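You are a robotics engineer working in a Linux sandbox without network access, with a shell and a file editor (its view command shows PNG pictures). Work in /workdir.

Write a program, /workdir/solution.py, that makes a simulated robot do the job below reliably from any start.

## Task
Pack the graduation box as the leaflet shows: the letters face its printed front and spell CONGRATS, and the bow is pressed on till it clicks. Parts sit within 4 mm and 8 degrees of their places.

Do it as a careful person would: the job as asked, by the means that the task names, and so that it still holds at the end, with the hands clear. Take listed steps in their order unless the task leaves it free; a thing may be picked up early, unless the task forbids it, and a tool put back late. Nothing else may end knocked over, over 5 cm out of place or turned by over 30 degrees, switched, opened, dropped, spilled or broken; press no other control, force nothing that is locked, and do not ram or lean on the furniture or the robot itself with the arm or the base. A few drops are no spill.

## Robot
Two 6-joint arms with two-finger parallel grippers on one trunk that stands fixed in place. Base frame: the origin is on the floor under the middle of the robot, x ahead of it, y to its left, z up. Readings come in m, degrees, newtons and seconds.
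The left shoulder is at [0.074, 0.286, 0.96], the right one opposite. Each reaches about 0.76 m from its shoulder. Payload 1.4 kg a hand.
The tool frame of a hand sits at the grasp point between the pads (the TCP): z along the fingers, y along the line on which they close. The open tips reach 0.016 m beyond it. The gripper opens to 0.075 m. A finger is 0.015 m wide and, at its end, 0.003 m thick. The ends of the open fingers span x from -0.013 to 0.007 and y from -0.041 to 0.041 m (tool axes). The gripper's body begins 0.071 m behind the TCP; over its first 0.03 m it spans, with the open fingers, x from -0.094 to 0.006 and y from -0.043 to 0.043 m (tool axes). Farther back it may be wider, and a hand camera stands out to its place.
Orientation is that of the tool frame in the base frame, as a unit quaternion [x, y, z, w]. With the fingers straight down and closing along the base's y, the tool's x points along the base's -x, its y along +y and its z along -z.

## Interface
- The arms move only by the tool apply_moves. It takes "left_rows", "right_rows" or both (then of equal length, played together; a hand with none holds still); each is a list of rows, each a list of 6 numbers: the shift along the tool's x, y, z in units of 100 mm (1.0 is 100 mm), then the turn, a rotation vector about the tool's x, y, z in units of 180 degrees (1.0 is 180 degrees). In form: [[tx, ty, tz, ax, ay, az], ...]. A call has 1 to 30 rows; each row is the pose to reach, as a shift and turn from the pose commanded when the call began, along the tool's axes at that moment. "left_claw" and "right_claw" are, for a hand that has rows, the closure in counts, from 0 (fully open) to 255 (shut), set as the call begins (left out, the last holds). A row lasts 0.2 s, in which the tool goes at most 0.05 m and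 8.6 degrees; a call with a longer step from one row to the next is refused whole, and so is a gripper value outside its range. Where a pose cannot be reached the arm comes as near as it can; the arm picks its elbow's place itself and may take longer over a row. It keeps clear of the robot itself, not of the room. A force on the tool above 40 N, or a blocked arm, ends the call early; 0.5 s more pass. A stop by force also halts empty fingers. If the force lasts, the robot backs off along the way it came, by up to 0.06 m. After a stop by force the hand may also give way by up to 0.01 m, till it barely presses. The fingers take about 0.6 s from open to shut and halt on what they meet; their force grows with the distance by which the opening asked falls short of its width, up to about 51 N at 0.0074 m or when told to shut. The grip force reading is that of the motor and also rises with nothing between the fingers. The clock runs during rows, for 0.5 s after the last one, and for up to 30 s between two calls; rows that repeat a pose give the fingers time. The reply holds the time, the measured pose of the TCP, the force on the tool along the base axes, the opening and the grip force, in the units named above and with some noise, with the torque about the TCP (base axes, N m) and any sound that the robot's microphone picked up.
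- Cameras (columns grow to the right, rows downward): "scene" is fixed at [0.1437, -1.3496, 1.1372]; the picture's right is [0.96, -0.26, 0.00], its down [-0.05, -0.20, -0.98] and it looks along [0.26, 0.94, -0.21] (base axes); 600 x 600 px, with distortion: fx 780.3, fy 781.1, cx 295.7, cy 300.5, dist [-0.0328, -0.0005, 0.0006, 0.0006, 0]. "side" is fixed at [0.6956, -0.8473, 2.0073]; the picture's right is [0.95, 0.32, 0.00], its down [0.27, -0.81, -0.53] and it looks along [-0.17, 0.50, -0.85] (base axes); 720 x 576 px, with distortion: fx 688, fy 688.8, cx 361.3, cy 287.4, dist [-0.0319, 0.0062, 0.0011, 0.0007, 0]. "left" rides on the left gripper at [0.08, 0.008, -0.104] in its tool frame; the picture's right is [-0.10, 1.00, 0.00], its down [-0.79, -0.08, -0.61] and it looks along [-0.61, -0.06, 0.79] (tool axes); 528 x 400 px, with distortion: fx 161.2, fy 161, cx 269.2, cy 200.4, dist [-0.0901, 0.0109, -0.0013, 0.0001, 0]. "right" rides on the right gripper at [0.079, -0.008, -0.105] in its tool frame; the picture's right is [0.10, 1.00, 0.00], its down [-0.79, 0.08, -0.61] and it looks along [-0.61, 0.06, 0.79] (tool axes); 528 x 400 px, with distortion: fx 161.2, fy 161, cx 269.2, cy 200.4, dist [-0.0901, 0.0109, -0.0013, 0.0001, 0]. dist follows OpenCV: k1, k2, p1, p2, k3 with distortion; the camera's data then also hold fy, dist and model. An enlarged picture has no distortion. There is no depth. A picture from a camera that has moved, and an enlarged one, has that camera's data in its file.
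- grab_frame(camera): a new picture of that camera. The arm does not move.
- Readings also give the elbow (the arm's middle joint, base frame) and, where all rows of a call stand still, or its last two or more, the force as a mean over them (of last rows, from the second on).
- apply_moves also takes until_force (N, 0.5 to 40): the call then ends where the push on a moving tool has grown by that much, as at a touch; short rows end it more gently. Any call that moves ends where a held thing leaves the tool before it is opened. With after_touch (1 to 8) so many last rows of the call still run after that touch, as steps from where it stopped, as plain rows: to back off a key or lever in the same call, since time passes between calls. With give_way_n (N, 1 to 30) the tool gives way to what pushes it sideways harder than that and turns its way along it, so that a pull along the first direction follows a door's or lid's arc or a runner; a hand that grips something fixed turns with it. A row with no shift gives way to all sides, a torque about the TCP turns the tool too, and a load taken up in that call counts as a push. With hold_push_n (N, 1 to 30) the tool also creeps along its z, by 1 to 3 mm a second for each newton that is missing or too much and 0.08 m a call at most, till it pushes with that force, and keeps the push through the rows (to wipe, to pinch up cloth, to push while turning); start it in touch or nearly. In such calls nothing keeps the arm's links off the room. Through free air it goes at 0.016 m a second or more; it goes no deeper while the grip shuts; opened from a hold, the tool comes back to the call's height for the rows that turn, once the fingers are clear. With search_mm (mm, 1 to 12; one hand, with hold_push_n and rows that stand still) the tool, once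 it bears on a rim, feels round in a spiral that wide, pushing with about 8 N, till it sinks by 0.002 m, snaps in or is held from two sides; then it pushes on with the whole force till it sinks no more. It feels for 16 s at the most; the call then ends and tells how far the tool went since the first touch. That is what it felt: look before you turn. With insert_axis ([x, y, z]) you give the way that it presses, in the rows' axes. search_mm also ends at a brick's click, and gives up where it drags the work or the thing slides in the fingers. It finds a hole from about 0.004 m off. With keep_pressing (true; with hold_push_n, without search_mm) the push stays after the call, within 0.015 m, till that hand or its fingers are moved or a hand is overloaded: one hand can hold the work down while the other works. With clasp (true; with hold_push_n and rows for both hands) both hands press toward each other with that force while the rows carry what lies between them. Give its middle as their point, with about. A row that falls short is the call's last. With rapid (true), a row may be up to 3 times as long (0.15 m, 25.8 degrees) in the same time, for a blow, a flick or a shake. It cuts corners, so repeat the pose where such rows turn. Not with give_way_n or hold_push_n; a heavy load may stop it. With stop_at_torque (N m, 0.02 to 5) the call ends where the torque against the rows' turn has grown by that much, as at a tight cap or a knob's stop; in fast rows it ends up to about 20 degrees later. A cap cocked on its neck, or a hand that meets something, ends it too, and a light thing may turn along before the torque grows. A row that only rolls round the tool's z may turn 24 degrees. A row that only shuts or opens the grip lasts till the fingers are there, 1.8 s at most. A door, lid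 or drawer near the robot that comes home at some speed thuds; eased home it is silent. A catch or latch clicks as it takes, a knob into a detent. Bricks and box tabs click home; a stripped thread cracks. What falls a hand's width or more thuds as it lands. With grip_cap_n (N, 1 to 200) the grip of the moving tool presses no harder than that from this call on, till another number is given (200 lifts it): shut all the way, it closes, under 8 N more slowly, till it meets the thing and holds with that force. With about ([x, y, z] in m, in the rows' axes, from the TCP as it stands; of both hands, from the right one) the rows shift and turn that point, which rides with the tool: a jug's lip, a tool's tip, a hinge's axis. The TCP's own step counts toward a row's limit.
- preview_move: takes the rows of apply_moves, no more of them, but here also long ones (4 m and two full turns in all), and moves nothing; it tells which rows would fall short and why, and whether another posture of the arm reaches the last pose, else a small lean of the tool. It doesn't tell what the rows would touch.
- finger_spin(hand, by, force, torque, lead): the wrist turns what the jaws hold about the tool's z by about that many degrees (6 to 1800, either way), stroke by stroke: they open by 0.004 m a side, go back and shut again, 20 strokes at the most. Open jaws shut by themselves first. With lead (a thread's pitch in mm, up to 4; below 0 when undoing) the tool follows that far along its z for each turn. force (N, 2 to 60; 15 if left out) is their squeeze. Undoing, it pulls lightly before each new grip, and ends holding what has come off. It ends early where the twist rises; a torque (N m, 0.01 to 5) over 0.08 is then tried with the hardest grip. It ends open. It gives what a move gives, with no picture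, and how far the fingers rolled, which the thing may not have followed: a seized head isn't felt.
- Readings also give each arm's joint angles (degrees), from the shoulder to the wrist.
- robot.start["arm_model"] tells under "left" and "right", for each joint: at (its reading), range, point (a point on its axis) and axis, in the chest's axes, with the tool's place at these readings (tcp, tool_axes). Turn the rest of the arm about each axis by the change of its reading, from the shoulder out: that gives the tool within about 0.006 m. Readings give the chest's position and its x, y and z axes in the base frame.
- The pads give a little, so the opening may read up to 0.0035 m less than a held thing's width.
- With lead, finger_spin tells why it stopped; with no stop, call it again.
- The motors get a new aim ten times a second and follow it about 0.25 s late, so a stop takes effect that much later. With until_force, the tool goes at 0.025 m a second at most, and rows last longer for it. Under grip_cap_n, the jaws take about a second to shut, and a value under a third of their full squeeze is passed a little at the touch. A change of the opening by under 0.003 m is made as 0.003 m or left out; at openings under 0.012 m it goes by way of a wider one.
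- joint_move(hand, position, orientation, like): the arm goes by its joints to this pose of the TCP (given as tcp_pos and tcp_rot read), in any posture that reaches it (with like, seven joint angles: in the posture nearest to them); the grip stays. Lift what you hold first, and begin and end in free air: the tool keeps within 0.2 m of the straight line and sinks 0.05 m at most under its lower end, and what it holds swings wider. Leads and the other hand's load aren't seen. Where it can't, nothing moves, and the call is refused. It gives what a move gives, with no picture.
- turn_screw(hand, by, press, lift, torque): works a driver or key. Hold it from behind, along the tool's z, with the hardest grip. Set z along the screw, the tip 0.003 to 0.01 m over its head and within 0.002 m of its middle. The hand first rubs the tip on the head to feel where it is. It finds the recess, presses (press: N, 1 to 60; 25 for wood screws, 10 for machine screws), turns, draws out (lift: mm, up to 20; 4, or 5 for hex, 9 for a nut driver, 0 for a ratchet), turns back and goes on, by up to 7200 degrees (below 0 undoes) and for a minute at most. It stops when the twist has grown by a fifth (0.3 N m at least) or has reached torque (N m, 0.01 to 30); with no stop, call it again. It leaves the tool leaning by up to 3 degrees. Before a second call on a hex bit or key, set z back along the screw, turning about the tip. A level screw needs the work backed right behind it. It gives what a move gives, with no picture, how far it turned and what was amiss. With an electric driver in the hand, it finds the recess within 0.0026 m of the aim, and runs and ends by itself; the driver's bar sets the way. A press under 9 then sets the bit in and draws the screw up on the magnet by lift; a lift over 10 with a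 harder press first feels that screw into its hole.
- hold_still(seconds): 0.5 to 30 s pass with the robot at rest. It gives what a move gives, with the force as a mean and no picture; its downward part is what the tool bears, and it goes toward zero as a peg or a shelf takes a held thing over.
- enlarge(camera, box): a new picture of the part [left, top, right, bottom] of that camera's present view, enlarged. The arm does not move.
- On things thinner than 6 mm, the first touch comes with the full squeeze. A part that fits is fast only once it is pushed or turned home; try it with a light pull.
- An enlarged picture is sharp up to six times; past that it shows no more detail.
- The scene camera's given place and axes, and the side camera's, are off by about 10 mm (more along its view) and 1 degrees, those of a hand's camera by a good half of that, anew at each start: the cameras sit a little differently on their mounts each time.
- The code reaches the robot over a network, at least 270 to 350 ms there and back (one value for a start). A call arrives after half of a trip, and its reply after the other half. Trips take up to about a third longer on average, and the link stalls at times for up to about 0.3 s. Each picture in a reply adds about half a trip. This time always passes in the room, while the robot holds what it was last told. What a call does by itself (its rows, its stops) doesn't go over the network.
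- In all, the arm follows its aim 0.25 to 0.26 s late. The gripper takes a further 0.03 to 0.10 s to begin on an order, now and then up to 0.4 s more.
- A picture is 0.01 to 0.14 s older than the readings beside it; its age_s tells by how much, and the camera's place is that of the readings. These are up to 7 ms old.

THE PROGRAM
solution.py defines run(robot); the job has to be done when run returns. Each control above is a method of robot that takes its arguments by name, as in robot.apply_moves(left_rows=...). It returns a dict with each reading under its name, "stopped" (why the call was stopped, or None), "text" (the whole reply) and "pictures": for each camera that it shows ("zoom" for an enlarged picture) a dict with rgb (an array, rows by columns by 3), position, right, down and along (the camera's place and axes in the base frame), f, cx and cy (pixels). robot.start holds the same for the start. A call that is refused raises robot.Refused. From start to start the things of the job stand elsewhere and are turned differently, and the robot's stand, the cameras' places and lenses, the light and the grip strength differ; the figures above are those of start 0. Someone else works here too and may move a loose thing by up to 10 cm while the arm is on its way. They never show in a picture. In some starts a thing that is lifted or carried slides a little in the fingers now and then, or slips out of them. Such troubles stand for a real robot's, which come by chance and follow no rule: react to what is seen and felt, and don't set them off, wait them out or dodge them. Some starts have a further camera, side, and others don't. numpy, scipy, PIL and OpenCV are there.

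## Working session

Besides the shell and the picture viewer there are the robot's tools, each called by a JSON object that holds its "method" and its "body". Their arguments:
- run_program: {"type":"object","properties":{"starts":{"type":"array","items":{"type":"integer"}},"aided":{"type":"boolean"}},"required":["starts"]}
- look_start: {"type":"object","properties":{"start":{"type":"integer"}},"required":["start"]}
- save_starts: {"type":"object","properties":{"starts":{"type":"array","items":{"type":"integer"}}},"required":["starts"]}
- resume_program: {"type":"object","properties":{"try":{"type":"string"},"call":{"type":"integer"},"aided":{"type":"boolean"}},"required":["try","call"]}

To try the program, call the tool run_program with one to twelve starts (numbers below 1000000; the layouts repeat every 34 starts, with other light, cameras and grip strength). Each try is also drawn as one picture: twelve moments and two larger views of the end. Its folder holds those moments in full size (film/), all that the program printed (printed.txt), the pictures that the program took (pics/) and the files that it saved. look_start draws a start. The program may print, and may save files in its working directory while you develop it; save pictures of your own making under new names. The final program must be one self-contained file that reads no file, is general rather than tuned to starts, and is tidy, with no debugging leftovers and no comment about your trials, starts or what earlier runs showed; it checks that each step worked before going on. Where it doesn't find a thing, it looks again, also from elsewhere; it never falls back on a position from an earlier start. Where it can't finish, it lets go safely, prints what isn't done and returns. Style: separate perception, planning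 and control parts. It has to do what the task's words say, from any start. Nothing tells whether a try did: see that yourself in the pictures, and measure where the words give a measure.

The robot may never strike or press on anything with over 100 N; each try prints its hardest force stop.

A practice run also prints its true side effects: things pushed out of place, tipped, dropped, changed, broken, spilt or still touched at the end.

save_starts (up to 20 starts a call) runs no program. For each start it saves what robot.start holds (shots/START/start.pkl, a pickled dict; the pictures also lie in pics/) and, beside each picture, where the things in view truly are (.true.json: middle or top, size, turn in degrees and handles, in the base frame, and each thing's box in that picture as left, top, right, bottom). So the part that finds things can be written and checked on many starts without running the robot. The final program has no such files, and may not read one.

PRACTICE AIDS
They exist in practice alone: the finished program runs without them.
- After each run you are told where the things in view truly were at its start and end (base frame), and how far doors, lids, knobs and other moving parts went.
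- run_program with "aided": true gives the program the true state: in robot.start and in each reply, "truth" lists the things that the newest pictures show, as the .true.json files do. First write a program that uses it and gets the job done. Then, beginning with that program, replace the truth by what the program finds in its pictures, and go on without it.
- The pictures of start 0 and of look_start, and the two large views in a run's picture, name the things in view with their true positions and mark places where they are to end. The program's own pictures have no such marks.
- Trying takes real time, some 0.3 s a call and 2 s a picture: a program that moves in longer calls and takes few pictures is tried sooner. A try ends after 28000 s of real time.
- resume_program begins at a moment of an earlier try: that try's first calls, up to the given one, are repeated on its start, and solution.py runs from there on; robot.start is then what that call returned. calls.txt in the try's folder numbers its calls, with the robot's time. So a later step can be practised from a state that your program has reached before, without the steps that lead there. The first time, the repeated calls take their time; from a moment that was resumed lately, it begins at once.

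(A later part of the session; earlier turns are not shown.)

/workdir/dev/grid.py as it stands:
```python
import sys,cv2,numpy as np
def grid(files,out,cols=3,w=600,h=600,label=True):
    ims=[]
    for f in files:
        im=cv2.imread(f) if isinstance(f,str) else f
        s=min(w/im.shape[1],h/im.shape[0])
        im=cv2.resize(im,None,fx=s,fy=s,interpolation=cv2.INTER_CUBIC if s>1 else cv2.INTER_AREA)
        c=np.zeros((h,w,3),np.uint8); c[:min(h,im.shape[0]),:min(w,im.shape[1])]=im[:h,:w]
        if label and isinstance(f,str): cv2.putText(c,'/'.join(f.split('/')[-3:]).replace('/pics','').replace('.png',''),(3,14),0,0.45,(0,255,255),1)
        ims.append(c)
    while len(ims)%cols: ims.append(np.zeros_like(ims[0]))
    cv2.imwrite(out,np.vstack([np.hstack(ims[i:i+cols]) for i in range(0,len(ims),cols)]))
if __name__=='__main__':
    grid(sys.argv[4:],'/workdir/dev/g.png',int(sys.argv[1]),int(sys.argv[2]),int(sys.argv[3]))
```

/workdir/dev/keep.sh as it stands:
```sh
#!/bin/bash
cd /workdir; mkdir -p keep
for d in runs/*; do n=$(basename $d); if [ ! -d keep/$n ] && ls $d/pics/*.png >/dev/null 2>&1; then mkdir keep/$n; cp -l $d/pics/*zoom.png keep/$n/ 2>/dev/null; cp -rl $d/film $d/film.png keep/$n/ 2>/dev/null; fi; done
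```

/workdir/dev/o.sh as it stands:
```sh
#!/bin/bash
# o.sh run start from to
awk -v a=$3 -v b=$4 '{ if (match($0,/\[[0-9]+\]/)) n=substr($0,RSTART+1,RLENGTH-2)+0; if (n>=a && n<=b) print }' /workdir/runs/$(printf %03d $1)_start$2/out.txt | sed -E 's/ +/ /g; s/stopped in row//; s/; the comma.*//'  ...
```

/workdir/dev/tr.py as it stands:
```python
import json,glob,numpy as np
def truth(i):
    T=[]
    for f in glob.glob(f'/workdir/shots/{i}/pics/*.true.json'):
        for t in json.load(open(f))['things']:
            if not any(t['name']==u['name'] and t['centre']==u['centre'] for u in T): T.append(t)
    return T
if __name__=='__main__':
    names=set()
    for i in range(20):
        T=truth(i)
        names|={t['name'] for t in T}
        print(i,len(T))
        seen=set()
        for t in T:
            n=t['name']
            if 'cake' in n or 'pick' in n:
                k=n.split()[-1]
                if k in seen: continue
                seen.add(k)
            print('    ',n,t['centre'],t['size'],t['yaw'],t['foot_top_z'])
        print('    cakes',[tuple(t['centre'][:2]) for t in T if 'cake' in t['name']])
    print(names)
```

```bash
cd /workdir; cat src/50_planning.py src/55_moves.py
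```

```text
# ======================================================================================
# Planning
# ======================================================================================

def viewing_poses(model, target, table, count):
    """Poses that look at the target from as different joint angles as possible, in a short tour."""
    distance, tilt, swing, roll = lattice([0.24, 0.3, 0.36], np.arange(0, 50, 10) * DEG,
                                          np.arange(-45, 46, 15) * DEG, np.array([-25, 0, 25]) * DEG).T
    poses = tool_pose(np.zeros(3), model.azimuth(target) + swing, tilt) @ turn(Z, roll)
    aim = origin(model.camera_in_hand) + distance[:, None] * [-0.17, 0, 0.985]
    poses[:, :3, 3] = target - np.einsum("nij,nj->ni", poses[:, :3, :3], aim)
    cameras = origin(poses @ model.camera_in_hand)
    good = (model.margin(poses) > 3 * DEG) & (origin(poses)[:, 2] > table + 0.15) & (cameras[:, 2] > table + 0.18)
    good &= (origin(poses)[:, 0] < target[0] + 0.02) & (length(origin(poses)[:, :2] - model.base[:2]) > 0.27)
    poses = poses[good & (model.joints(poses, 2)[:, 2] > 32 * DEG)]
    joints = model.joints(poses) * [2, 1, 1, 1, 1, 0.5]
    chosen = [np.argmin(length(joints - joints.mean(0)))]
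    while len(chosen) < count:
        chosen.append(np.argmax(length(joints[:, None] - joints[chosen]).min(1)))
    tour = [chosen.pop(0)]
    while chosen:
        tour.append(chosen.pop(np.argmin(length(joints[chosen] - joints[tour[-1]]))))
    return poses[tour]


def radial_pose(model, outward, radius, height, tilt):
    """A pose in the arm's own plane; the angle counts from straight ahead towards the arm's side."""
    azimuth = -model.sign * outward * DEG
    point = model.base + [radius * np.cos(azimuth), radius * np.sin(azimuth), height]
    return tool_pose(point, azimuth, tilt * DEG)


PARKING = (35, 0.3, 0.03, 5)
FIRST_LOOKS = [(0.0, 0.0), (0.06, 0.0), (0.0, 0.12), (0.0, -0.12), (-0.08, 0.0)]
SECOND_LOOKS = [(0.06, 0.07), (-0.07, -0.06), (0.0, 0.15)]
SEARCH = np.array([(0.0, 0.1), (0.0, -0.1), (-0.1, 0.0), (0.09, 0.0)])
SURVEY = {"left": [(-0.08, -0.03), (-0.26, 0.05), (-0.12, 0.2), (0.1, 0.16), (0.1, 0.42), (-0.12, 0.46), (-0.28, 0.36)],
          "right": [(0.06, -0.02), (-0.12, -0.12), (0.12, -0.36), (-0.1, -0.42), (-0.18, -0.28)]}


def search_spots(thing):
    """Where to look for a lost thing: where it should be, along the way that it was carried, and round both ends."""
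    way, spots = [point[:2] for point in [origin(thing.pose)] + thing.trail], []
    for spot in way + [end + offset for end in way[:2] for offset in SEARCH]:
        if all(length(spot - other) > 0.08 for other in spots):
            spots.append(spot)
    return spots


def overview_pose(model, target, distance=0.38):
    """The pose from which the target is seen best: steeply, clear of the fingers, from about that far."""
    radius, height, tilt = lattice(np.arange(0.26, 0.56, 0.02), np.arange(0.17, 0.38, 0.02), np.arange(-10, 41, 4) * DEG).T
    azimuth = model.azimuth(target)
    points = np.c_[model.base[:2] + radius[:, None] * [np.cos(azimuth), np.sin(azimuth)], target[2] + height]
    poses = tool_pose(points, azimuth, tilt)
    cameras = poses @ model.camera_in_hand
    rays, seen = target - origin(cameras), carry(inverse(cameras), target)
    cost = (length(rays[:, :2]) / rays[:, 2]) ** 2 + 4 * (length(rays) / distance - 1) ** 2
    cost += 6 * (np.arctan2(seen[:, 1], seen[:, 2]) + 28 * DEG) ** 2
    allowed = (model.margin(poses) > 0) & (length(points[:, :2] - model.base[:2]) < max(0.3, length(target[:2] - model.base[:2]) - 0.05))
    return poses[np.argmin(np.where(allowed, cost, np.inf))]


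# ======================================================================================
# Planning: grasps, moves and paths
# ======================================================================================

HOVER, AWKWARD = 0.04, 16
PRESSING_FORCES = range(4, 32, 3)
TILTS = np.r_[np.arange(4, 53, 4), 54, 56, 58, 60, 62, 66, 70, 74, 77] * DEG
BACK_TILTS = np.array([-20, -12, -4]) * DEG
ALL_TILTS = np.arange(-40, 57, 4) * DEG


def twists(shape):
    return turn(Z, np.arange(shape.symmetry) * 2 * np.pi / shape.symmetry)


def opening(thing):
    grip = thing.shape.grip
    return min(FULL_GAP, grip.width * thing.shape.unit + grip.slack * MM * (1.3 if has_fallen(thing.pose) else 2))


def letting_go(thing):
    grip = thing.shape.grip
    return min(FULL_GAP, grip.width * thing.shape.unit + 2 * (grip.slack - 3) * MM)


def upright_grasps(shape):
    grip = shape.grip
    x, y, azimuth, cost, tilt = np.array([[*spot, tilt] for spot in grip.spots for tilt in np.r_[BACK_TILTS, TILTS]]).T
    hands = tool_pose(np.c_[x, y, 0 * x] * shape.unit, azimuth, tilt) @ shift(*-PAD)
    limits = (grip.height + np.array([-grip.deeper, grip.higher])) * shape.unit
    heights = np.clip(CAMERA_RADIUS + 3 * MM - carry(hands, CAMERA)[:, 2], *limits)
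    hands[:, 2, 3] += np.maximum(heights, grip.floor * shape.unit - carry(hands, TIP)[:, 2])
    return hands, cost + 2 * (tilt < 0)


def lying_grasps(shape, pose):
    """Grasps at every tilt round each line along which the jaws can shut, with the fingertips not below the part."""
    axes = shape.jaw_axes @ pose[:3, :3].T
    x, y, z = np.repeat(axes[np.abs(axes[:, 2]) < 0.65], len(ALL_TILTS), 0).T
    hands = upright(*carry(pose, [0, 0, shape.grip.height * shape.unit]), np.arctan2(-x, y)) @ turn(X, np.arcsin(z))
    hands = hands @ turn(Y, np.pi - np.resize(ALL_TILTS, len(x))) @ shift(*-PAD)
    tips = carry(hands, lattice(FINGER[0, 1:3], np.array([-0.5, 0.5]) * shape.grip.width * shape.unit, FINGER[0, :1]))
    hands[:, 2, 3] += np.maximum(carry(pose, shape.corners)[:, 2].min() - tips[..., 2].min(1), 0)
    return inverse(pose) @ hands, (z / 0.25) ** 2


def grasps(shape, pose):
    """How a part can be taken from that pose: the hand in its frame, for each of its turns and each style, and their costs."""
    hands, cost = lying_grasps(shape, pose) if has_fallen(pose) else upright_grasps(shape)
    clear = Thing("part", shape, np.eye(4)).distance(carry(hands, CAMERA)) > CAMERA_RADIUS + 4 * MM
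    return twists(shape)[:, None] @ hands[clear], cost[clear]


def awkwardness(model, hands):
    """How badly the arm stands at these poses; infinite out of reach."""
    joints = model.joints(hands, 2)
    margin = np.minimum(joints - JOINT_LOW, JOINT_HIGH - joints).min(-1)
    radial = model.azimuth(origin(hands))
    swing = np.abs(wrap(np.arctan2(-hands[..., 0, 1], hands[..., 1, 1]) - radial))
    cost = ((np.pi - lean(hands)) / (40 * DEG)) ** 2 + (swing / (60 * DEG)) ** 2 + 2 * ramp(margin, 8 * DEG, 0) ** 2
    cost += 5 * ramp(joints[..., 2], 80 * DEG, JOINT_LOW[2]) ** 2 + 3 * ramp(model.sign * radial, 55 * DEG, 85 * DEG)
    return np.where((margin > 0) & (swing < 100 * DEG) & (np.abs(radial) < 85 * DEG), cost, np.inf)


def crowding(hands, gap, obstacles, table):
    """How close the hand comes to things at these poses; infinite where it would touch them."""
    centres, radii = hand_balls(gap)
    points = carry(hands, centres)
    near = [thing for thing in obstacles if length(origin(hands) - thing.middle).min(initial=1) < thing.shape.radius + 0.2]
    gaps = np.array([(distance - radii).min(-1) for distance in [points[..., 2] - table] + [thing.distance(points) for thing in near]])
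    return np.where(gaps.min(0) > MM, np.sum(4 * ramp(gaps, 10 * MM, 0) ** 3, 0), np.inf)


@dataclass
class Seat:
    """A part's place: a point of its base, how deep it goes in there, and the thing that it lines up with."""

    base: Thing
    point: np.ndarray
    depth: float
    guide: Thing
    attitude: np.ndarray

    @classmethod
    def on_table(cls, pose, attitude):
        spot = Thing("table", None, pose)
        return cls(spot, np.zeros(3), 0.01, spot, attitude)

    @property
    def pose(self):
        return upright(*carry(self.base.pose, self.point), heading(self.guide.pose)) @ self.attitude

    def holds(self, thing):
        miss = inverse(self.pose) @ thing.pose
        turned = thing.shape.symmetry <= 2 and abs(wrap(heading(miss), np.pi)) > 6 * DEG or lean(miss) > 2.5 * DEG
        return length(origin(miss)[:2]) < 4.5 * MM + thing.shape.wobble * thing.shape.pivot * MM and abs(miss[2, 3]) < 4 * MM and not turned


@dataclass
class Move:
    """The arm that is to move a thing, the pose of its hand in the thing's frame, and where it goes."""

    side: str
    grasp: np.ndarray
    cost: float
    seat: Seat = None
    is_drag: bool = False


class Planner:
    def __init__(self, scene, models):
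        self.scene, self.models, self.dead_ends = scene, models, []

    def hand_costs(self, side, hands, gap, thing):
        model, cost = self.models[side], np.full(hands.shape[:-2], np.inf)
        within = (hands[..., 2, 2] < -0.3) & (np.abs(hands[..., 2, 1]) < 0.66)
        cost[within] = awkwardness(model, hands[within]) + 0.2 * awkwardness(model, shift(z=0.6 * HOVER) @ hands[within])
        within = np.isfinite(cost)
        cost[within] += crowding(hands[within], gap, self.scene.others(thing), self.scene.table)
        for pose in self.dead_ends:
            turned = 3 - np.sum(hands[..., :3, :3] * pose[:3, :3], (-1, -2))
            cost += 4 * np.exp(-(apart(hands, pose) / 0.03) ** 2 - turned / (12 * DEG) ** 2)
        return cost

    def costs(self, thing, hands, gap):
        return np.array([self.hand_costs(side, hands, gap, thing) for side in self.models])

    def taking(self, thing, pose):
        """For each arm, each turn and each style of grasp, the cost of taking the thing from that pose."""
        shape, (hands, cost) = thing.shape, grasps(thing.shape, pose)
        hands = hands[:1] if has_fallen(pose) else hands
        return cost + self.costs(thing, pose @ hands, opening(thing)) + np.resize(shape.grip.turn_costs, (len(hands), 1))

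    def putting(self, thing, seat, source):
        """For each arm and each style of grasp at the source, the cost of putting the thing into the seat."""
        hands, cost = grasps(thing.shape, source)
        if not has_fallen(source):
            # Held by its edge, a thing can be drawn along but not carried.
            cost = np.where(length(carry(hands[0], PAD)[:, :2]) < 10 * MM, cost, np.inf)
        cost = cost + bool(seat.base.shape) * thing.shape.blindness(hands) + 3 * ramp(np.pi - lean(seat.pose @ hands), 54 * DEG, 66 * DEG)
        return np.min(cost + self.costs(thing, seat.pose @ hands, letting_go(thing)), 1, keepdims=True)

    def cheapest(self, thing, costs):
        arm, twist, style = np.unravel_index(np.argmin(costs), costs.shape)
        return Move(list(self.models)[arm], grasps(thing.shape, thing.pose)[0][twist, style], costs.min())

    def transfer(self, thing, seat):
        return replace(self.cheapest(thing, self.taking(thing, thing.pose) + self.putting(thing, seat, thing.pose)), seat=seat)

    def drag(self, thing, goal):
        """A move along the table that keeps one grasp all the way, best at the end that has farthest to go."""
        costs, hands = [], grasps(thing.shape, thing.pose)[0]
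        for pose in slide(goal, thing.pose, 4):
            self.scene.move(thing, pose)
            costs.append(self.taking(thing, pose))
        travel = length(carry(goal @ hands, PAD) - carry(thing.pose @ hands, PAD))
        move = self.cheapest(thing, np.mean(costs, 0) + 8 * ramp(travel / travel.max(), 0.7, 0))
        return replace(move, seat=Seat.on_table(goal, np.eye(4)), is_drag=True)

    def fetching(self, thing, seat):
        """The drag that brings a small thing nearer to an arm; its cost includes the move on to the seat."""
        model = min(self.models.values(), key=lambda model: length(model.base - thing.middle))
        ways = turn(Z, model.azimuth(thing.middle) + np.array([-30, 0, 30]) * DEG)[:, :3, 0]
        putting, best = self.putting(thing, seat, thing.pose), Move(None, None, np.inf)
        for goal in shift(*-np.r_[0.035 * ways, 0.07 * ways].T) @ thing.pose:
            if self.room(thing.shape, slide(thing.pose, goal, 5), self.scene.others(thing)).min() > 4 * MM:
                move = self.drag(thing, goal)
                move.cost = 0.3 * move.cost + np.min(self.taking(thing, goal) + putting)
                best = move if move.cost < best.cost else best
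        return best

    def attitude(self, side, thing, hold, goal):
        """How to turn and tip a thing at its goal, as it lies in the hand, so that the arm stands well, and the cost of that."""
        axis = np.r_[inverse(hold)[:2, 1], 0]
        shares = np.linspace(-1, 1, 5)
        turns = twists(thing.shape)[:, None] @ screw(np.outer(shares * thing.shape.most_lean, np.r_[0, 0, 0, axis]))
        cost = self.hand_costs(side, goal @ turns @ inverse(hold), letting_go(thing), thing) + 3 * np.abs(shares)
        return turns[np.unravel_index(np.argmin(cost), cost.shape)], cost.min()

    def refuges(self, side, thing, hold):
        """Seats that a thing can be put into as it lies in the hand: the handiest two of each kind."""
        attitudes = [turn(X, 25 * DEG), turn(X, 90 * DEG)] * bool(thing.shape.patch) + [thing.pose]
        for seats in [self.stands(thing)] + [self.tipped_seats(thing, attitude) for attitude in attitudes]:
            costs = [self.attitude(side, thing, hold, seat.pose)[1] for seat in seats]
            yield from (seats[index] for index in np.argsort(costs)[:2] if np.isfinite(costs[index]))

    def pressing(self, thing):
        """The arm that is to press on top of the thing with shut fingers, and the pose of its hand."""
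        top, choices = carry(thing.pose, [0, 0, thing.shape.height]), []
        for side, model in self.models.items():
            hands = tool_pose(top, model.azimuth(top), TILTS) @ shift(*-TIP)
            choices += zip(self.hand_costs(side, hands, 0, thing), itertools.repeat(side), hands)
        return min(choices, key=lambda choice: choice[0])[1:]

    def room(self, shape, poses, obstacles):
        """At each pose, the least distance from the part's footprint to the table's edge and to the obstacles."""
        rims = carry(poses, shape.footprint)
        edge = depth_in(self.scene.outline, rims[..., :2])
        return np.min([edge] + [thing.beside(rims) for thing in obstacles], 0).min(-1)

    def hazard(self, thing, poses):
        """The cost of carrying a thing that may slip to these places: a long way, or near the table's edge."""
        return 8 * apart(poses, thing.pose) + 8 * ramp(depth_in(self.scene.outline, origin(poses)[..., :2]), 0.16, 0.03) ** 2

    def free_places(self, thing, reserved):
        """Places to set the thing down, those first that are handy for an arm and near to it."""
        yaws = [0] if thing.shape.symmetry > 2 else np.arange(0, 180, 30) * DEG
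        x, y, yaw = lattice(np.arange(0.25, 0.7, 0.03), np.arange(-0.66, 0.67, 0.03), yaws).T
        poses = upright(x, y, self.scene.table, yaw)
        room = self.room(thing.shape, poses, self.scene.others(thing) + list(reserved))
        handy = np.min([np.abs(length(np.c_[x, y] - model.base[:2]) - 0.38) for model in self.models.values()], 0)
        order = np.argsort(handy + 0.04 * self.hazard(thing, poses) - 2 * np.minimum(room, 0.05))
        return poses[order[room[order] > 0.02]]

    def table_seats(self, thing, reserved=()):
        """The handiest free places, and some of all the others."""
        places = self.free_places(thing, reserved)
        return [Seat.on_table(place, np.eye(4)) for place in np.r_[places[:24], places[24::len(places) // 24 + 1]]]

    def tipped_seats(self, thing, attitude):
        """Seats on the table in which the thing is tipped as in that pose, facing all ways."""
        corners = carry(attitude, thing.shape.corners)
        attitude = shift(*-corners.mean(0)[:2], -corners[:, 2].min()) @ attitude
        return [Seat.on_table(place, turn(Z, yaw) @ attitude)
                for place in self.free_places(thing, ())[:48:6] for yaw in np.arange(0, 360, 30) * DEG]

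    def stands(self, thing):
        """Seats in which the thing can wait upright. A round thing rights itself when it is set down tipped."""
        if not isinstance(thing.shape, Pick):
            return self.tipped_seats(thing, turn(X, 25 * DEG)) if has_fallen(thing.pose) else self.table_seats(thing)
        unit, taken = thing.shape.unit, [pick.base for pick in self.scene.picks]
        return [Seat(cake, np.array([0, 0, Cake.HOLE_FLOOR * unit]), Cake.HOLE_DEPTH * unit, self.scene.box, turn(Z, yaw))
                for cake in self.scene.cakes if cake not in taken for yaw in np.arange(0, 180, 30) * DEG]

    def stopover(self, thing, seats, goals=()):
        """The move to the best of the seats on the way to any of the goals; its cost is that of both moves."""
        def left_in(seat):
            return seat.pose if has_fallen(seat.pose) else thing.shape.levelled(seat.pose)

        taking, best = self.taking(thing, thing.pose), Move(None, None, np.inf)
        if not seats or not np.isfinite(taking).any():
            return best
        onward = np.min([self.putting(thing, goal, left_in(seats[0])) for goal in goals], 0) if goals else 0
        hazards = self.hazard(thing, np.array([seat.pose for seat in seats]))
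        for seat, hazard in zip(seats, hazards - hazards.min()):
            cost = np.min(self.taking(thing, left_in(seat)) + onward) + hazard
            if cost + taking.min() < best.cost:
                move = self.cheapest(thing, cost + taking + self.putting(thing, seat, thing.pose))
                best = replace(move, seat=seat) if move.cost < best.cost else best
        return best

    def next_move(self, thing, seat):
        """The move straight to the seat or, where that is awkward, one to a place from which it is easier."""
        fallen, move = has_fallen(thing.pose), self.transfer(thing, seat)
        if fallen and not isinstance(thing.shape, Pick):
            move.cost = np.inf
        if move.cost > 7 and thing in self.scene.loose_things and not fallen:
            other = self.fetching(thing, seat)
            move = other if other.cost + 1 < move.cost else move
        if move.cost > 10:
            other = self.stopover(thing, self.stands(thing), [seat])
            move = other if other.cost + 2 < move.cost else move
        for attitude in (turn(X, 90 * DEG), thing.pose):
            if fallen and move.cost > 10:
                other = self.stopover(thing, self.tipped_seats(thing, attitude), self.stands(thing))
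                move = other if other.cost + 6 < move.cost else move
        return move

    def tow(self, insert, seat):
        """How to draw the insert nearer with shut fingers in a hole: the arm, the hand's path and where it ends."""
        side = min(self.models, key=lambda side: length(self.models[side].base - insert.middle))
        model, putting, best = self.models[side], self.putting(insert, seat, insert.pose), (np.inf, None, None, None)
        holes = carry(insert.pose, np.c_[SLOTS, np.full(len(SLOTS), 3)] * insert.shape.unit)
        swings, tilts = np.meshgrid(np.array([-20, 0, 20]) * DEG, TILTS, indexing="ij")
        for hole, slant in itertools.product(holes[np.argsort(length(holes - model.base))[:4]], np.arange(-100, 101, 20) * DEG):
            way = -turn(Z, model.azimuth(hole) + slant)[:3, 0]
            tips = hole + np.arange(0, 0.17, 0.02)[:, None] * way
            hands = tool_pose(tips[:, None, None], model.azimuth(tips)[:, None, None] + swings, tilts) @ shift(*-TIP)
            costs = self.hand_costs(side, hands, 0, insert)
            for count, pose in enumerate(trail(insert.pose, tips + 0.022 * way, 0.012), 2):
                worst = costs[:count].min(2).max(0)
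                if not np.isfinite(worst.min()) or self.room(insert.shape, pose, self.scene.others(insert)) < 0:
                    break
                taking = self.taking(insert, pose)
                cost = 0.5 * worst.min() + min(taking.min(), 15) + min(np.min(taking + putting), 12)
                cost += 20 * max(length(origin(pose) - model.base), 0.6)
                if cost < best[0] and count > 3:
                    chosen = np.argmin(worst)
                    best = cost, side, hands[np.arange(count), chosen, costs[:count, chosen].argmin(1)], pose
        return best[1:]

    def swept(self, thing, goal):
        return [Thing(thing.name, thing.shape, pose) for pose in slide(thing.pose, goal, 7)]

    def clearing(self, thing, goal):
        """The move that takes a thing out of the box's way, and leaves room to set down an insert that lies far off."""
        insert, reserved = self.scene.insert, self.swept(self.scene.box, goal)
        if not insert.base and self.taking(insert, insert.pose).min() > 2:
            reserved += [replace(insert, pose=pose) for pose in self.free_places(insert, reserved)[:1]]
        return self.stopover(thing, self.table_seats(thing, reserved))

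    def freeing(self, thing):
        """The loose thing that most hinders the hand in taking this one, and the move that takes it away."""
        scene, (hands, styles) = self.scene, grasps(thing.shape, thing.pose)
        loose = [other for other in scene.cakes + [scene.bow, scene.lid] if other is not thing and not scene.stack_on(other)]
        costs = styles + np.min([awkwardness(model, thing.pose @ hands) for model in self.models.values()], 0)
        hands, costs = thing.pose @ hands[np.isfinite(costs)], costs[np.isfinite(costs)]
        costs += crowding(hands, opening(thing), scene.others(thing, *loose), scene.table)
        if loose and np.isfinite(costs).any():
            hindrance = np.array([np.minimum(crowding(hands, opening(thing), [other], 0), 12 if other.base else 3) for other in loose])
            costs += hindrance.sum(0)
            best = np.argmin(costs)
            if costs[best] + 3 < self.taking(thing, thing.pose).min() and hindrance[:, best].max() > 1:
                other, (x, y, _) = loose[np.argmax(hindrance[:, best])], origin(hands[best]) - carry(hands[best], CAMERA)
                reserved = [Thing("room for the hand", HandRoom(), upright(*origin(hands[best]), np.arctan2(y, x)))]
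                return other, self.stopover(other, self.table_seats(other, reserved))
        return None, Move(None, None, np.inf)

    def in_the_way(self, thing, goal):
        swept = self.swept(thing, goal)
        return [other for other in self.scene.loose_things if min(part.beside(other.middle) for part in swept)
                < min(other.shape.radius + 0.02, thing.beside(other.middle) - 3 * MM)]

    def packing_cost(self, poses):
        """How awkward the corner slots are to fill, with the box at each of these poses; the far arm needs a stopover."""
        # If the box faces away, the row that is filled first stands between the camera and the other row.
        cost = 2 - 2 * poses[:, 0, 1]
        for things, height in ((self.scene.cakes, 4), (self.scene.picks, 20)):
            shape, source = things[0].shape, np.mean([thing.middle for thing in things], 0)
            hands = grasps(shape, np.eye(4))[0][::max(1, shape.symmetry // 8)].reshape(-1, 4, 4)
            near, far = sorted(self.models.values(), key=lambda model: length(model.base - source))
            for x, y in (SLOTS[0], SLOTS[3], SLOTS[4], SLOTS[7]):
                slots = (poses @ shift(x * shape.unit, y * shape.unit, height * shape.unit))[:, None] @ hands
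                costs = np.minimum(awkwardness(near, slots), awkwardness(far, slots) + 3) + shape.blindness(hands)
                cost = cost + 12 * np.tanh(costs.min(1) / 12)
        return cost

    def blocking_cost(self, poses):
        """How much harder it is to take the far ones of the small things, with the full box at each of these poses."""
        full_box, cost = Thing("full box", self.scene.lid.shape, np.eye(4)), 0
        for thing in self.scene.loose_things:
            hands, styles = grasps(thing.shape, thing.pose)
            hands = thing.pose @ hands
            costs = styles + np.min([awkwardness(model, hands) for model in self.models.values()], 0)
            if 1.5 < costs.min() < np.inf:
                costs += crowding(hands, opening(thing), self.scene.others(thing, *self.scene.stack(self.scene.box)), self.scene.table)
                best = np.unravel_index(np.argsort(costs, None)[:40], costs.shape)
                blocked = costs[best] + crowding(inverse(poses)[:, None] @ hands[best], opening(thing), [full_box], -1)
                cost = cost + np.minimum(blocked.min(1), 40)
        return cost

    def packing_places(self):
        """First stages on the way to places for the box that are handier for both arms than its own, the best first."""
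        scene, box = self.scene, self.scene.box
        x, y, yaw = lattice(np.arange(-0.2, 0.05, 0.02), np.arange(-0.09, 0.1, 0.03), np.arange(-108, 109, 12) * DEG).T
        poses = upright(*(origin(box.pose) + np.c_[x, y, 0 * x]).T, heading(box.pose) + yaw)
        poses = poses[(np.abs(yaw) < 25 * DEG) | (np.abs(poses[:, 0, 1]) > 0.9)]
        fixed = [thing for thing in (scene.rack, scene.insert, scene.lid, scene.leaflet) if not thing.base]
        room = np.array([self.room(box.shape, pose, fixed) for pose in slide(box.pose, poses, 5)])
        poses = np.r_[[box.pose], poses[(room[1:].min(0) > np.minimum(room[0], 0.02)) & (room[-1] > 0.02)]]
        stages = 1 + np.abs(wrap(heading(poses) - heading(box.pose))) // (37 * DEG)
        cost = self.packing_cost(poses) + (3 + stages) * (np.arange(len(poses)) > 0)
        hopeful = np.flatnonzero(cost < cost[0] + self.blocking_cost(poses[:1]) + 1)
        cost = cost[hopeful] + self.blocking_cost(poses[hopeful]) + [len(self.in_the_way(box, pose)) for pose in poses[hopeful]]
        return [slide(box.pose, poses[index], int(stages[index]) + 1)[1] for index in hopeful[np.argsort(cost)[:np.sum(cost < cost[0])]]]


def slide(first, last, count):
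    """Poses from one upright pose to another."""
    share = np.linspace(0, 1, count).reshape((-1,) + (1,) * (np.ndim(last) - 2))
    points = origin(first) + share[..., None] * (origin(last) - origin(first))
    return upright(*np.moveaxis(points, -1, 0), heading(first) + share * wrap(heading(last) - heading(first)))


def trail(pose, hooks, play, gyration=0.085):
    """The poses of a flat thing that a hook with some play draws along a line of points."""
    point = carry(inverse(pose), hooks[0])
    for hook in hooks[1:] - play * unit_length(hooks[1] - hooks[0]):
        lever = np.cross([0, 0, 1], carry(pose, point) - origin(pose)) / gyration
        step = np.linalg.solve(np.eye(3) + np.outer(lever, lever), hook - carry(pose, point))
        pose = upright(*origin(pose) + step, heading(pose) + lever @ step / gyration)
        yield pose


def blend(first, last, shares=np.linspace(0, 1, 16)):
    """Poses along the straight line from one to the other."""
    poses = first @ screw(shares[:, None] * unscrew(inverse(first) @ last))
    poses[:, :3, 3] = origin(first) + shares[:, None] * (origin(last) - origin(first))
    return poses


def swing(model, first, last, dip):
    """Poses from one to the other that go round the arm's base, drawn in by the dip at half way."""
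    time = np.linspace(0, 1, 32)
    shares = time - (dip > 0) * 0.9 * np.sin(2 * np.pi * time) / (2 * np.pi)
    planes = shift(*model.base) @ turn(Z, np.interp(shares, [0, 1], model.azimuth(origin(np.array([first, last])))))
    local = blend(inverse(planes[0]) @ first, inverse(planes[-1]) @ last, shares)
    local[:, 0, 3] -= np.clip(local[:, 0, 3] - 0.3, 0, dip * np.sin(np.pi * time))
    return planes @ local


def bent(joints, least):
    """Draws the hand towards the shoulder as far as is needed to keep the elbow bent."""
    return joints + np.maximum(least - joints[..., 2:3], 0) * BENDING


def within_reach(model, poses, least_bend):
    return model.forward(bent(model.backward(poses), least_bend))


def route(scene, model, first, last, gap, load=None):
    """The way up and the way across, high without a load, and with one as low as is safe and over the table."""
    centres, radii = hand_balls(gap)
    if load:
        centres = np.r_[centres, carry(inverse(first) @ load.pose, load.shape.footprint)]
        radii = np.r_[radii, np.full(len(centres) - len(radii), 5 * MM + 0.15 * load.shape.radius)]
    bends = np.clip(model.backward(np.array([first, last]))[:, 2], 30 * DEG, 45 * DEG)
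    lowest, ways = max(first[2, 3], last[2, 3], 0 if load else scene.table + 0.135), []
    for height in lowest + np.arange(0, 0.17, 0.015):
        up, down = (within_reach(model, blend(end, shift(z=height - end[2, 3]) @ end), bend) for end, bend in zip((first, last), bends))
        for dip in (0, 0.06, 0.12):
            across = within_reach(model, swing(model, up[-1], down[-1], dip), np.linspace(*bends, 32)[:, None])
            points = carry(across, centres)
            room = min((thing.distance(points) - radii).min() - thing.shape.berth for thing in scene.others(load))
            if load:
                inside = depth_in(scene.outline, origin(across)[:, :2])
                room = min(room, inside.min() - min(inside[0], inside[-1], 0.1) + 5 * MM)
            if room > 0:
                return up, across
            ways.append((room, up, across))
    return max(ways, key=lambda way: way[0])[1:]
```

```bash
cd /workdir/dev; ./o.sh 78 57 500 640 150; cat off.py | head -80
```

```text
[558] LOST lemon cake
[565] seen lemon cake ['0.89/329/1', '0.89/323/1', '0.43/200/103', '0.26/141/36'] 0
[566] again lemon cake sup 0.85 n 215 d -4.5 0.1 0.4 | 0.3 0.6 -0.3 | truth -0.7 1.1 -0.2 yaw -21.7
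== lemon cake left tilt 60 cost 17.3 lean 0 hand 59 -> table lean 0
[569] locate lemon cake sup 0.81 n 200 d -1.1 3.5 2.7 | 0.0 -0.1 -0.4 | truth 2.5 4.6 2.1 yaw -21.7
[571] locate lemon cake sup 0.69 n 243 d -2.9 0.2 -0.7 | -0.2 0.5 -0.4 | truth -0.2 4.9 1.4 yaw -22.1
[573] down lemon cake err -0.4 0.3 -0.7 | -0.1 0.3 -0.0 gap 60.6 grip 0.0 F -4.2 0.4 0.8 J3 32
[575] locate lemon cake sup 0.74 n 260 d -0.4 -0.9 -2.5 | -0.3 0.5 -0.4 | truth -0.6 4.0 -1.1 yaw -22.5
[636] LOST lemon cake
# offline helpers: loads the current sources and a run's views
import glob,os,sys,numpy as np,cv2,copy,time
exec(''.join(open(f).read() for f in sorted(glob.glob('/workdir/src/[0-8]*.py')))+open('/workdir/dev/wrap.py').read())
sys.path.insert(0,'/workdir/dev'); os.system('/workdir/dev/keep.sh')
from grid import grid
from tr import truth
np.set_printoptions(precision=3,suppress=True,linewidth=170)
def rundir(n,st): return '/workdir/runs/%03d_start%d'%(n,st)
class Run:
    def __init__(s,n,st):
        s.d=rundir(n,st); s.st=st; L=undump(s.d+'/log.pkl'); s.views={v.call:v for v in L['views']}; s.moves=L['moves']; s.log=L['log']; s.notes=L.get('notes')
        s.files=sorted([f for f in glob.glob(s.d.replace('/runs/','/keep/')+'/*_zoom.png')],key=lambda f:int(os.path.basename(f).split('_')[0]))
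        s.files=dict(zip(sorted(s.views),s.files[-len(s.views):]))
        s.job=undump(s.d+'/job.pkl') if os.path.exists(s.d+'/job.pkl') else None
    def view(s,call,recal=False):
        v=copy.copy(s.views[call]); v.raw=cv2.imread(s.files[call])
        v.rgb=cv2.GaussianBlur(np.minimum(v.raw[...,::-1]/v.white,255/v.white.max()).astype(np.float32),(0,0),0.7); v.colours={}
        if recal: v.model=s.job.arms[v.side].model; v.locate()
        return v
def overlay(v,items,up=1.2,label=None):
    im=cv2.resize(v.raw,None,fx=up,fy=up,interpolation=cv2.INTER_CUBIC)
    for it in items:
        shape,pose=it[:2]; col=it[2] if len(it)>2 else (0,0,255)
        for p,n,c in (visible_contour(v,shape,pose,()) if hasattr(shape,'contour') else [(shape,0,0)]):
            for q in v.project(carry(pose,p))[0]:
                if abs(q).max()<3000: cv2.circle(im,tuple(np.round((q+0.5)*up*4-2).astype(int)),3,col,-1,cv2.LINE_AA,2)
    cv2.putText(im,label or '%d %s'%(v.call,v.side),(3,14),0,0.5,(0,255,255),1)
    return im
def show(ims,cols=3,w=634,h=479): grid(ims,'/workdir/dev/g.png',cols,w,h)
SETS=sorted([(22,15),(22,17),(22,3),(22,14),(21,1),(21,7)]+[(24,i) for i in (0,2,4,5,6,8,9,10,11,12)],key=lambda x:x[1])
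def survey(n,st):
    R=Run(n,st); return R,[R.view(v.call,True) for v in R.job.views],R.job.calibration
def survey(n,st):
    R=Run(n,st); f=sorted(glob.glob(R.d+'/job*.pkl'),key=os.path.getmtime)[0]; R.job=undump(f); return R,[R.view(c,True) for c in getattr(R.job,'survey_calls',None) or [v.call for v in R.job.views]],R.job.calibration
del print
```

```bash
cd /workdir; cat src/60_control.py; sed -n 1,138p src/20_robot.py
```

```text
# ======================================================================================
# Control
# ======================================================================================

class Friction:
    """How far a joint's command has to run ahead of the joint, refined from every free move."""

    def __init__(self):
        self.learned = np.zeros((2, 6))
        self.count = np.zeros((2, 6))

    @staticmethod
    def lag(joints, direction):
        band = np.array([0.3, 0.45 + 0.12 * abs(gravity_load(joints)[0]), 1.1, 1.3, 1.05, 1.05]) * DEG
        return np.array([0, -0.3, -0.3, 0, 0, 0]) * DEG + direction * band

    def lead(self, joints, direction):
        back, forth = self.learned
        return self.lag(joints, direction) + (forth + back) / 2 + direction * (forth - back) / 2

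    def learn(self, direction, miss):
        for joint in np.flatnonzero(direction):
            index = (int(direction[joint] > 0), joint)
            self.count[index] += 1
            self.learned[index] += np.clip(miss[joint], -DEG, DEG) * max(1 / (self.count[index] + 1), 0.15)


class Arm:
    """Moves one arm along paths of joint angles and works its gripper."""

    EASING = np.array([0, 0.6, 0.7, 0.6, 0, 0])
    STIFFNESS = np.array([80, 80, 80, 10, 10, 10])

    def __init__(self, robot, side):
        self.robot, self.side = robot, side
        self.model = Kinematics(side, robot.start["chest position"])
        self.friction, self.sounds = Friction(), ""
        self.note(robot.start)
        self.command, self.weight = self.motors.copy(), 0.0
        self.lag, self.miss, self.trim = np.zeros((3, 6))

    def note(self, reply):
        self.reply = reply
        self.reading = shift(*reply[self.side + "_tcp_pos"])
        self.reading[:3, :3] = Rotation.from_quat(reply[self.side + "_tcp_rot"]).as_matrix()
        self.motors = self.model.backward(self.reading)
        self.gap = reply[self.side + "_finger_gap"]
        self.sounds += str(reply.get("heard") or "")

    @property
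    def clicked(self):
        """Whether a click was heard since the last grip."""
        return "snap" in self.sounds or "click" in self.sounds

    @property
    def joints(self):
        return self.motors + self.model.play(self.lag)

    @property
    def pose(self):
        return self.model.hand(self.joints)

    def strides(self, first, second, metres, angle):
        """How many steps of that size lie between two sets of joint angles."""
        poses = self.model.forward(np.linspace(first, second, 9))
        steps = unscrew(inverse(poses[:-1]) @ poses[1:])
        return 8 * max(length(steps[:, :3]).max() / metres, length(steps[:, 3:]).max() / angle)

    def send(self, commands, **options):
        """Plays joint commands as rows. Returns why the robot stopped early, if it did."""
        rows = [self.command]
        for command in np.clip(commands, JOINT_LOW - 2 * DEG, JOINT_HIGH + 2 * DEG):
            count = int(self.strides(rows[-1], command, 0.046, 8 * DEG)) + 1
            rows += list(np.linspace(rows[-1], command, count + 1)[1:])
        for start in range(1, len(rows), 30):
            chunk = np.array(rows[start:start + 30])
            steps = unscrew(inverse(self.model.forward(self.command)) @ self.model.forward(chunk))
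            options[self.side + "_rows"] = (steps / ([0.1] * 3 + [np.pi] * 3)).tolist()
            self.note(self.robot.apply_moves(**options))
            short = next((key for key in self.reply if "out of reach" in key), None)
            if self.reply["stopped"] or short:
                self.lag = self.friction.lag(self.motors, 0)
                self.command, self.weight = self.motors + self.lag, max(self.weight, 0.0)
                if short:
                    self.anchor()
                return self.reply["stopped"] or short
            self.command = chunk[-1]
        return None

    def anchor(self):
        """States the present command outright: rows are relative, and a stop of either arm resets the commands."""
        self.trim = np.zeros(6)
        pose = self.model.forward(self.command)
        try:
            self.note(self.robot.joint_move(hand=self.side, position=origin(pose).tolist(),
                                            orientation=Rotation.from_matrix(pose[:3, :3]).as_quat().tolist(),
                                            like=np.insert(self.command / DEG, 2, 0).tolist()))
        except self.robot.Refused:
            pass

    def follow(self, path, free=True, **options):
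        """Drives the joints through the path, each command leading its joint by the friction."""
        easing = self.EASING * (self.friction.lag(self.joints, 0) - self.lag)
        commands, previous = [], self.joints
        direction, run = np.zeros(6), np.zeros(6)
        for joints in path:
            step = joints - previous
            moving = np.abs(step) > 1e-5
            run = np.where(moving & (np.sign(step) != direction), 0, run) + np.abs(step)
            direction = np.where(moving, np.sign(step), direction)
            lag = np.where(direction, self.friction.lag(joints, direction), self.lag + easing)
            leading = joints - self.model.play(lag) + self.friction.lead(joints, direction) + self.trim
            if self.weight:
                leading -= self.weight * self.sag(joints)
            commands.append(np.where(direction, leading, self.command + easing))
            previous = joints
        self.lag = lag
        stopped = self.send(commands + commands[-1:], **options)
        if free and not stopped:
            self.miss = path[-1] - self.joints
            self.friction.learn(direction * (run > 1.5 * DEG), self.miss)
        return stopped

    def aim_off(self):
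        """Allows for the last free move's miss, till the arm travels on."""
        self.trim = np.clip(self.trim + 0.7 * self.miss, -2 * DEG, 2 * DEG)

    def paced(self, waypoints, stride):
        """Rows from here through the joint angles that start and end gently."""
        waypoints = np.r_[[self.joints], np.clip(bent(np.array(waypoints), JOINT_LOW[2]), JOINT_LOW - 2 * DEG, JOINT_HIGH + 2 * DEG)]
        ends = np.cumsum([0] + [self.strides(a, b, stride, 6 * DEG) for a, b in zip(waypoints, waypoints[1:])])
        share = np.linspace(0, 1, int(1.4 * ends[-1]) + 3)[1:]
        share -= 0.7 * np.sin(2 * np.pi * share) / (2 * np.pi)
        return np.array([np.interp(share * ends[-1], ends, angles) for angles in waypoints.T]).T

    def travel(self, pose, stride=0.035, **options):
        return self.follow(self.paced([self.model.joints(pose)], stride), **options)

    def glide(self, poses, stride, **options):
        """Follows the poses, of which the first is about the present one."""
        joints = self.model.joints(poses)
        joints += (self.joints - joints[0]) * np.linspace(1, 0, len(joints))[:, None]
        return self.follow(self.paced(joints[1:], stride), **options)

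    def rest(self):
        """Takes the lead off the joints, which would otherwise creep on."""
        self.follow([self.joints], free=False)

    def sag(self, joints):
        """How far each joint gives way to one newton of weight at the fingertips."""
        return -self.model.jacobian(joints, TIP)[2] / self.STIFFNESS

    def bear(self, weight, rows=1):
        """Sets the commands against a weight in the hand. A negative one makes it press straight down."""
        last = self.command - (weight - self.weight) * self.sag(self.joints)
        self.weight = weight
        return self.send(list(np.linspace(self.command, last, rows + 1)[1:]) + [last] * 2)

    def jaws(self, gap):
        return {self.side + "_claw": int(np.clip(round(255 * (1 - gap / FULL_GAP)), 0, 255))}

    def open_to(self, gap):
        self.send([self.command] * 2, **self.jaws(gap))

    def grip(self, force, gap=0.0):
        self.sounds = ""
        self.send([self.command] * 2, grip_cap_n=force, **self.jaws(gap))

    def squeeze(self):
        """How hard the fingers press; a light touch shows only in the mean of several readings."""
        return np.mean([self.robot.hold_still(seconds=0.5)[self.side + "_gripper_force"] for _ in range(4)])


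# ======================================================================================
# The robot's model
# ======================================================================================

JOINT_LOW = np.array([-140, -70, 24, -83, 8, -112]) * DEG
JOINT_HIGH = np.array([140, 112, 165, 85, 172, 112]) * DEG
# The turn of all joints that bends the elbow and draws the hand straight towards the shoulder.
BENDING = np.array([0, -0.49, 1, -0.51, 0, 0])
UPPER_ARM, FOREARM, FOREARM_OFFSET, WRIST_LINK = 0.264, 0.245, 0.06, 0.074
SHOULDER_OUT = 0.02
FLANGE_TO_TCP = np.array([0.044, 0.0, 0.1663])
FULL_GAP, NEAREST, FARTHEST = 0.075, 0.23, 0.83
PAD, TIP = np.array([[-2.5, 0, 9.5], [6, 0, 16]]) * MM
CAMERA, CAMERA_RADIUS = np.array([0.0865, 0, -0.122]), 0.016

# Sections of a finger in the tool frame (mm): z, x of its back, x of its front, inner y, outer y.
FINGER = np.array([[16, 6, -5, 0, 2.8], [14, 6, -7.3, 0, 3.2], [8, 6, -12.5, 0, 4.25], [0, 6, -19.5, 0.1, 5.7],
                   [-10, 6, -28.4, 0.8, 7.35], [-25, 6.4, -41.5, 1.7, 13.3], [-42, 6.4, -59.2, 2.9, 20.6]]) * MM


def finger_solids(gap):
    """Both fingers as convex pieces."""
    solids = []
    for side in (1, -1):
        sections = [lattice([back, front], side * (gap / 2 + np.array([inner, outer])), [z])
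                    for z, back, front, inner, outer in FINGER]
        solids += [np.r_[a, b] for a, b in zip(sections, sections[1:])]
    return solids


def hand_balls(gap):
    """The fingers without their very tips, the gripper's body and the camera, as centres and radii."""
    fingers = [lattice(np.linspace(back, front, 3), np.array([-1, 1]) * (gap / 2 + outer), [z])
               for z, back, front, _, outer in FINGER[2:]]
    centres = np.concatenate(fingers + [lattice([0.006, -0.044, -0.094], [-0.043, 0, 0.043], [-0.065, -0.1]),
                                        CAMERA + lattice([0], [-0.008, 0.008], [0])])
    return centres, np.r_[np.zeros(len(centres) - 2), CAMERA_RADIUS, CAMERA_RADIUS]


def tool_pose(point, azimuth, tilt):
    """The hand with level jaws and its fingers swung from straight down towards the azimuth."""
    point = np.asarray(point, float)
    return upright(point[..., 0], point[..., 1], point[..., 2], azimuth) @ turn(Y, np.pi - np.asarray(tilt))


def gravity_load(joints):
    """Torque of the arm's own weight on the shoulder and the elbow."""
    forearm = joints[..., 1] + joints[..., 2]
    elbow = 1.48 * np.sin(forearm + joints[..., 3]) + 4.76 * np.sin(forearm) - 1.34 * np.cos(forearm)
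    return np.stack([elbow + 8.0 * np.sin(joints[..., 1]), elbow], -1)


class Kinematics:
    """One arm: its nominal chain, which the readings follow, and the errors found by calibration."""

    MOST_DRIFT = 0.15
    PLAY_WIDTH = np.array([0.25, 3, 3, 1.5, 0.7, 0.7]) * DEG
    BACKLASH = np.array([0.18, 0.22, 0.06, 0.08, 0.18, 0.08]) * DEG

    def __init__(self, side, chest):
        self.sign = 1 if side == "right" else -1
        self.base = np.asarray(chest) + [0.06, -0.3 * self.sign, 0.0]
        self.offsets = np.zeros(6)
        self.flex = np.zeros(2)
        self.drift = np.zeros(6)
        self.backlash = self.BACKLASH
        self.stance = np.eye(4)
        self.mount = np.eye(4)
        self.camera_in_hand = np.eye(4)

    def forward(self, joints):
        q = np.moveaxis(np.asarray(joints), -1, 0)
        return (shift(*self.base) @ turn(Z, self.sign * q[0]) @ shift(SHOULDER_OUT) @ turn(Y, q[1])
                @ shift(z=UPPER_ARM) @ turn(Y, q[2]) @ shift(-FOREARM_OFFSET, 0, FOREARM) @ turn(Y, q[3])
                @ shift(z=WRIST_LINK) @ turn(X, self.sign * (q[4] - np.pi / 2)) @ turn(Z, self.sign * q[5])
                @ shift(*FLANGE_TO_TCP))

    def backward(self, pose):
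        wrist = carry(pose, -FLANGE_TO_TCP) - self.base
        azimuth = np.arctan2(wrist[..., 1], wrist[..., 0])
        local = turn(Z, -azimuth) @ pose
        pitch = np.arctan2(local[..., 0, 2], local[..., 2, 2]) % (2 * np.pi)
        swing = -np.arcsin(np.clip(local[..., 1, 2], -1, 1))
        roll = np.arctan2(local[..., 1, 0], local[..., 1, 1])
        out = length(wrist[..., :2]) - SHOULDER_OUT - WRIST_LINK * np.sin(pitch)
        up = wrist[..., 2] - WRIST_LINK * np.cos(pitch)
        lower = np.hypot(FOREARM_OFFSET, FOREARM)
        bend = np.arccos(np.clip((out ** 2 + up ** 2 - UPPER_ARM ** 2 - lower ** 2) / (2 * UPPER_ARM * lower), -1, 1))
        shoulder = np.arctan2(out, up) - np.arctan2(lower * np.sin(bend), UPPER_ARM + lower * np.cos(bend))
        elbow = bend + np.arctan2(FOREARM_OFFSET, FOREARM)
        return np.stack([self.sign * azimuth, shoulder, elbow, pitch - shoulder - elbow,
                         np.pi / 2 + self.sign * swing, self.sign * roll], -1)

    def play(self, lag):
        """How far the links trail the motors, for the lag of the motors behind their commands."""
        return -self.backlash * np.tanh(lag / self.PLAY_WIDTH)

    def error(self, joints):
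        """True minus read joint angles: offsets, sag, and a drift of the hand that the joints make up to a limit."""
        small, pose = 1e-4, self.forward(joints)
        pose[..., :3, :3] = Rotation.from_rotvec(small * self.drift[3:]).as_matrix() @ pose[..., :3, :3]
        pose[..., :3, 3] += small * self.drift[:3]
        drift = wrap(self.backward(pose) - joints) / small
        error = self.offsets + drift / np.maximum(1, np.abs(drift).max(-1, keepdims=True) / self.MOST_DRIFT)
        error[..., 1:3] += self.flex * gravity_load(joints)
        return error

    def camera(self, joints):
        return self.stance @ self.forward(joints + self.error(joints)) @ self.mount

    def hand(self, joints):
        """Where the fingers truly are at these joint angles."""
        return self.camera(joints) @ inverse(self.camera_in_hand)

    def joints(self, hand, rounds=8):
        """The joint angles that put the fingers there; outside the limits if it is out of reach."""
        true = self.backward(inverse(self.stance) @ hand @ (self.camera_in_hand @ inverse(self.mount)))
        joints = true - self.offsets
        for _ in range(rounds):
            joints = true - self.error(np.clip(joints, JOINT_LOW, JOINT_HIGH))
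        is_overstretched = true[..., 2:3] < JOINT_LOW[2] - 3 * DEG
        return joints + is_overstretched * (true - joints)[..., 2:3] * BENDING

    def margin(self, hand):
        """Angle to the nearest joint limit; negative out of reach."""
        joints = self.joints(hand, 2)
        return np.minimum(joints - JOINT_LOW, JOINT_HIGH - joints).min(-1)

    def azimuth(self, point):
        return np.arctan2(point[..., 1] - self.base[1], point[..., 0] - self.base[0])

    def jacobian(self, joints, point):
        """Motion of a point of the hand, and turn of the hand, for each joint (base axes)."""
        step = 1e-4
        here, there = self.hand(joints), self.hand(joints + step * np.eye(6))
        return np.c_[carry(there, point) - carry(here, point), unscrew(there @ inverse(here))[:, 3:]].T / step
```

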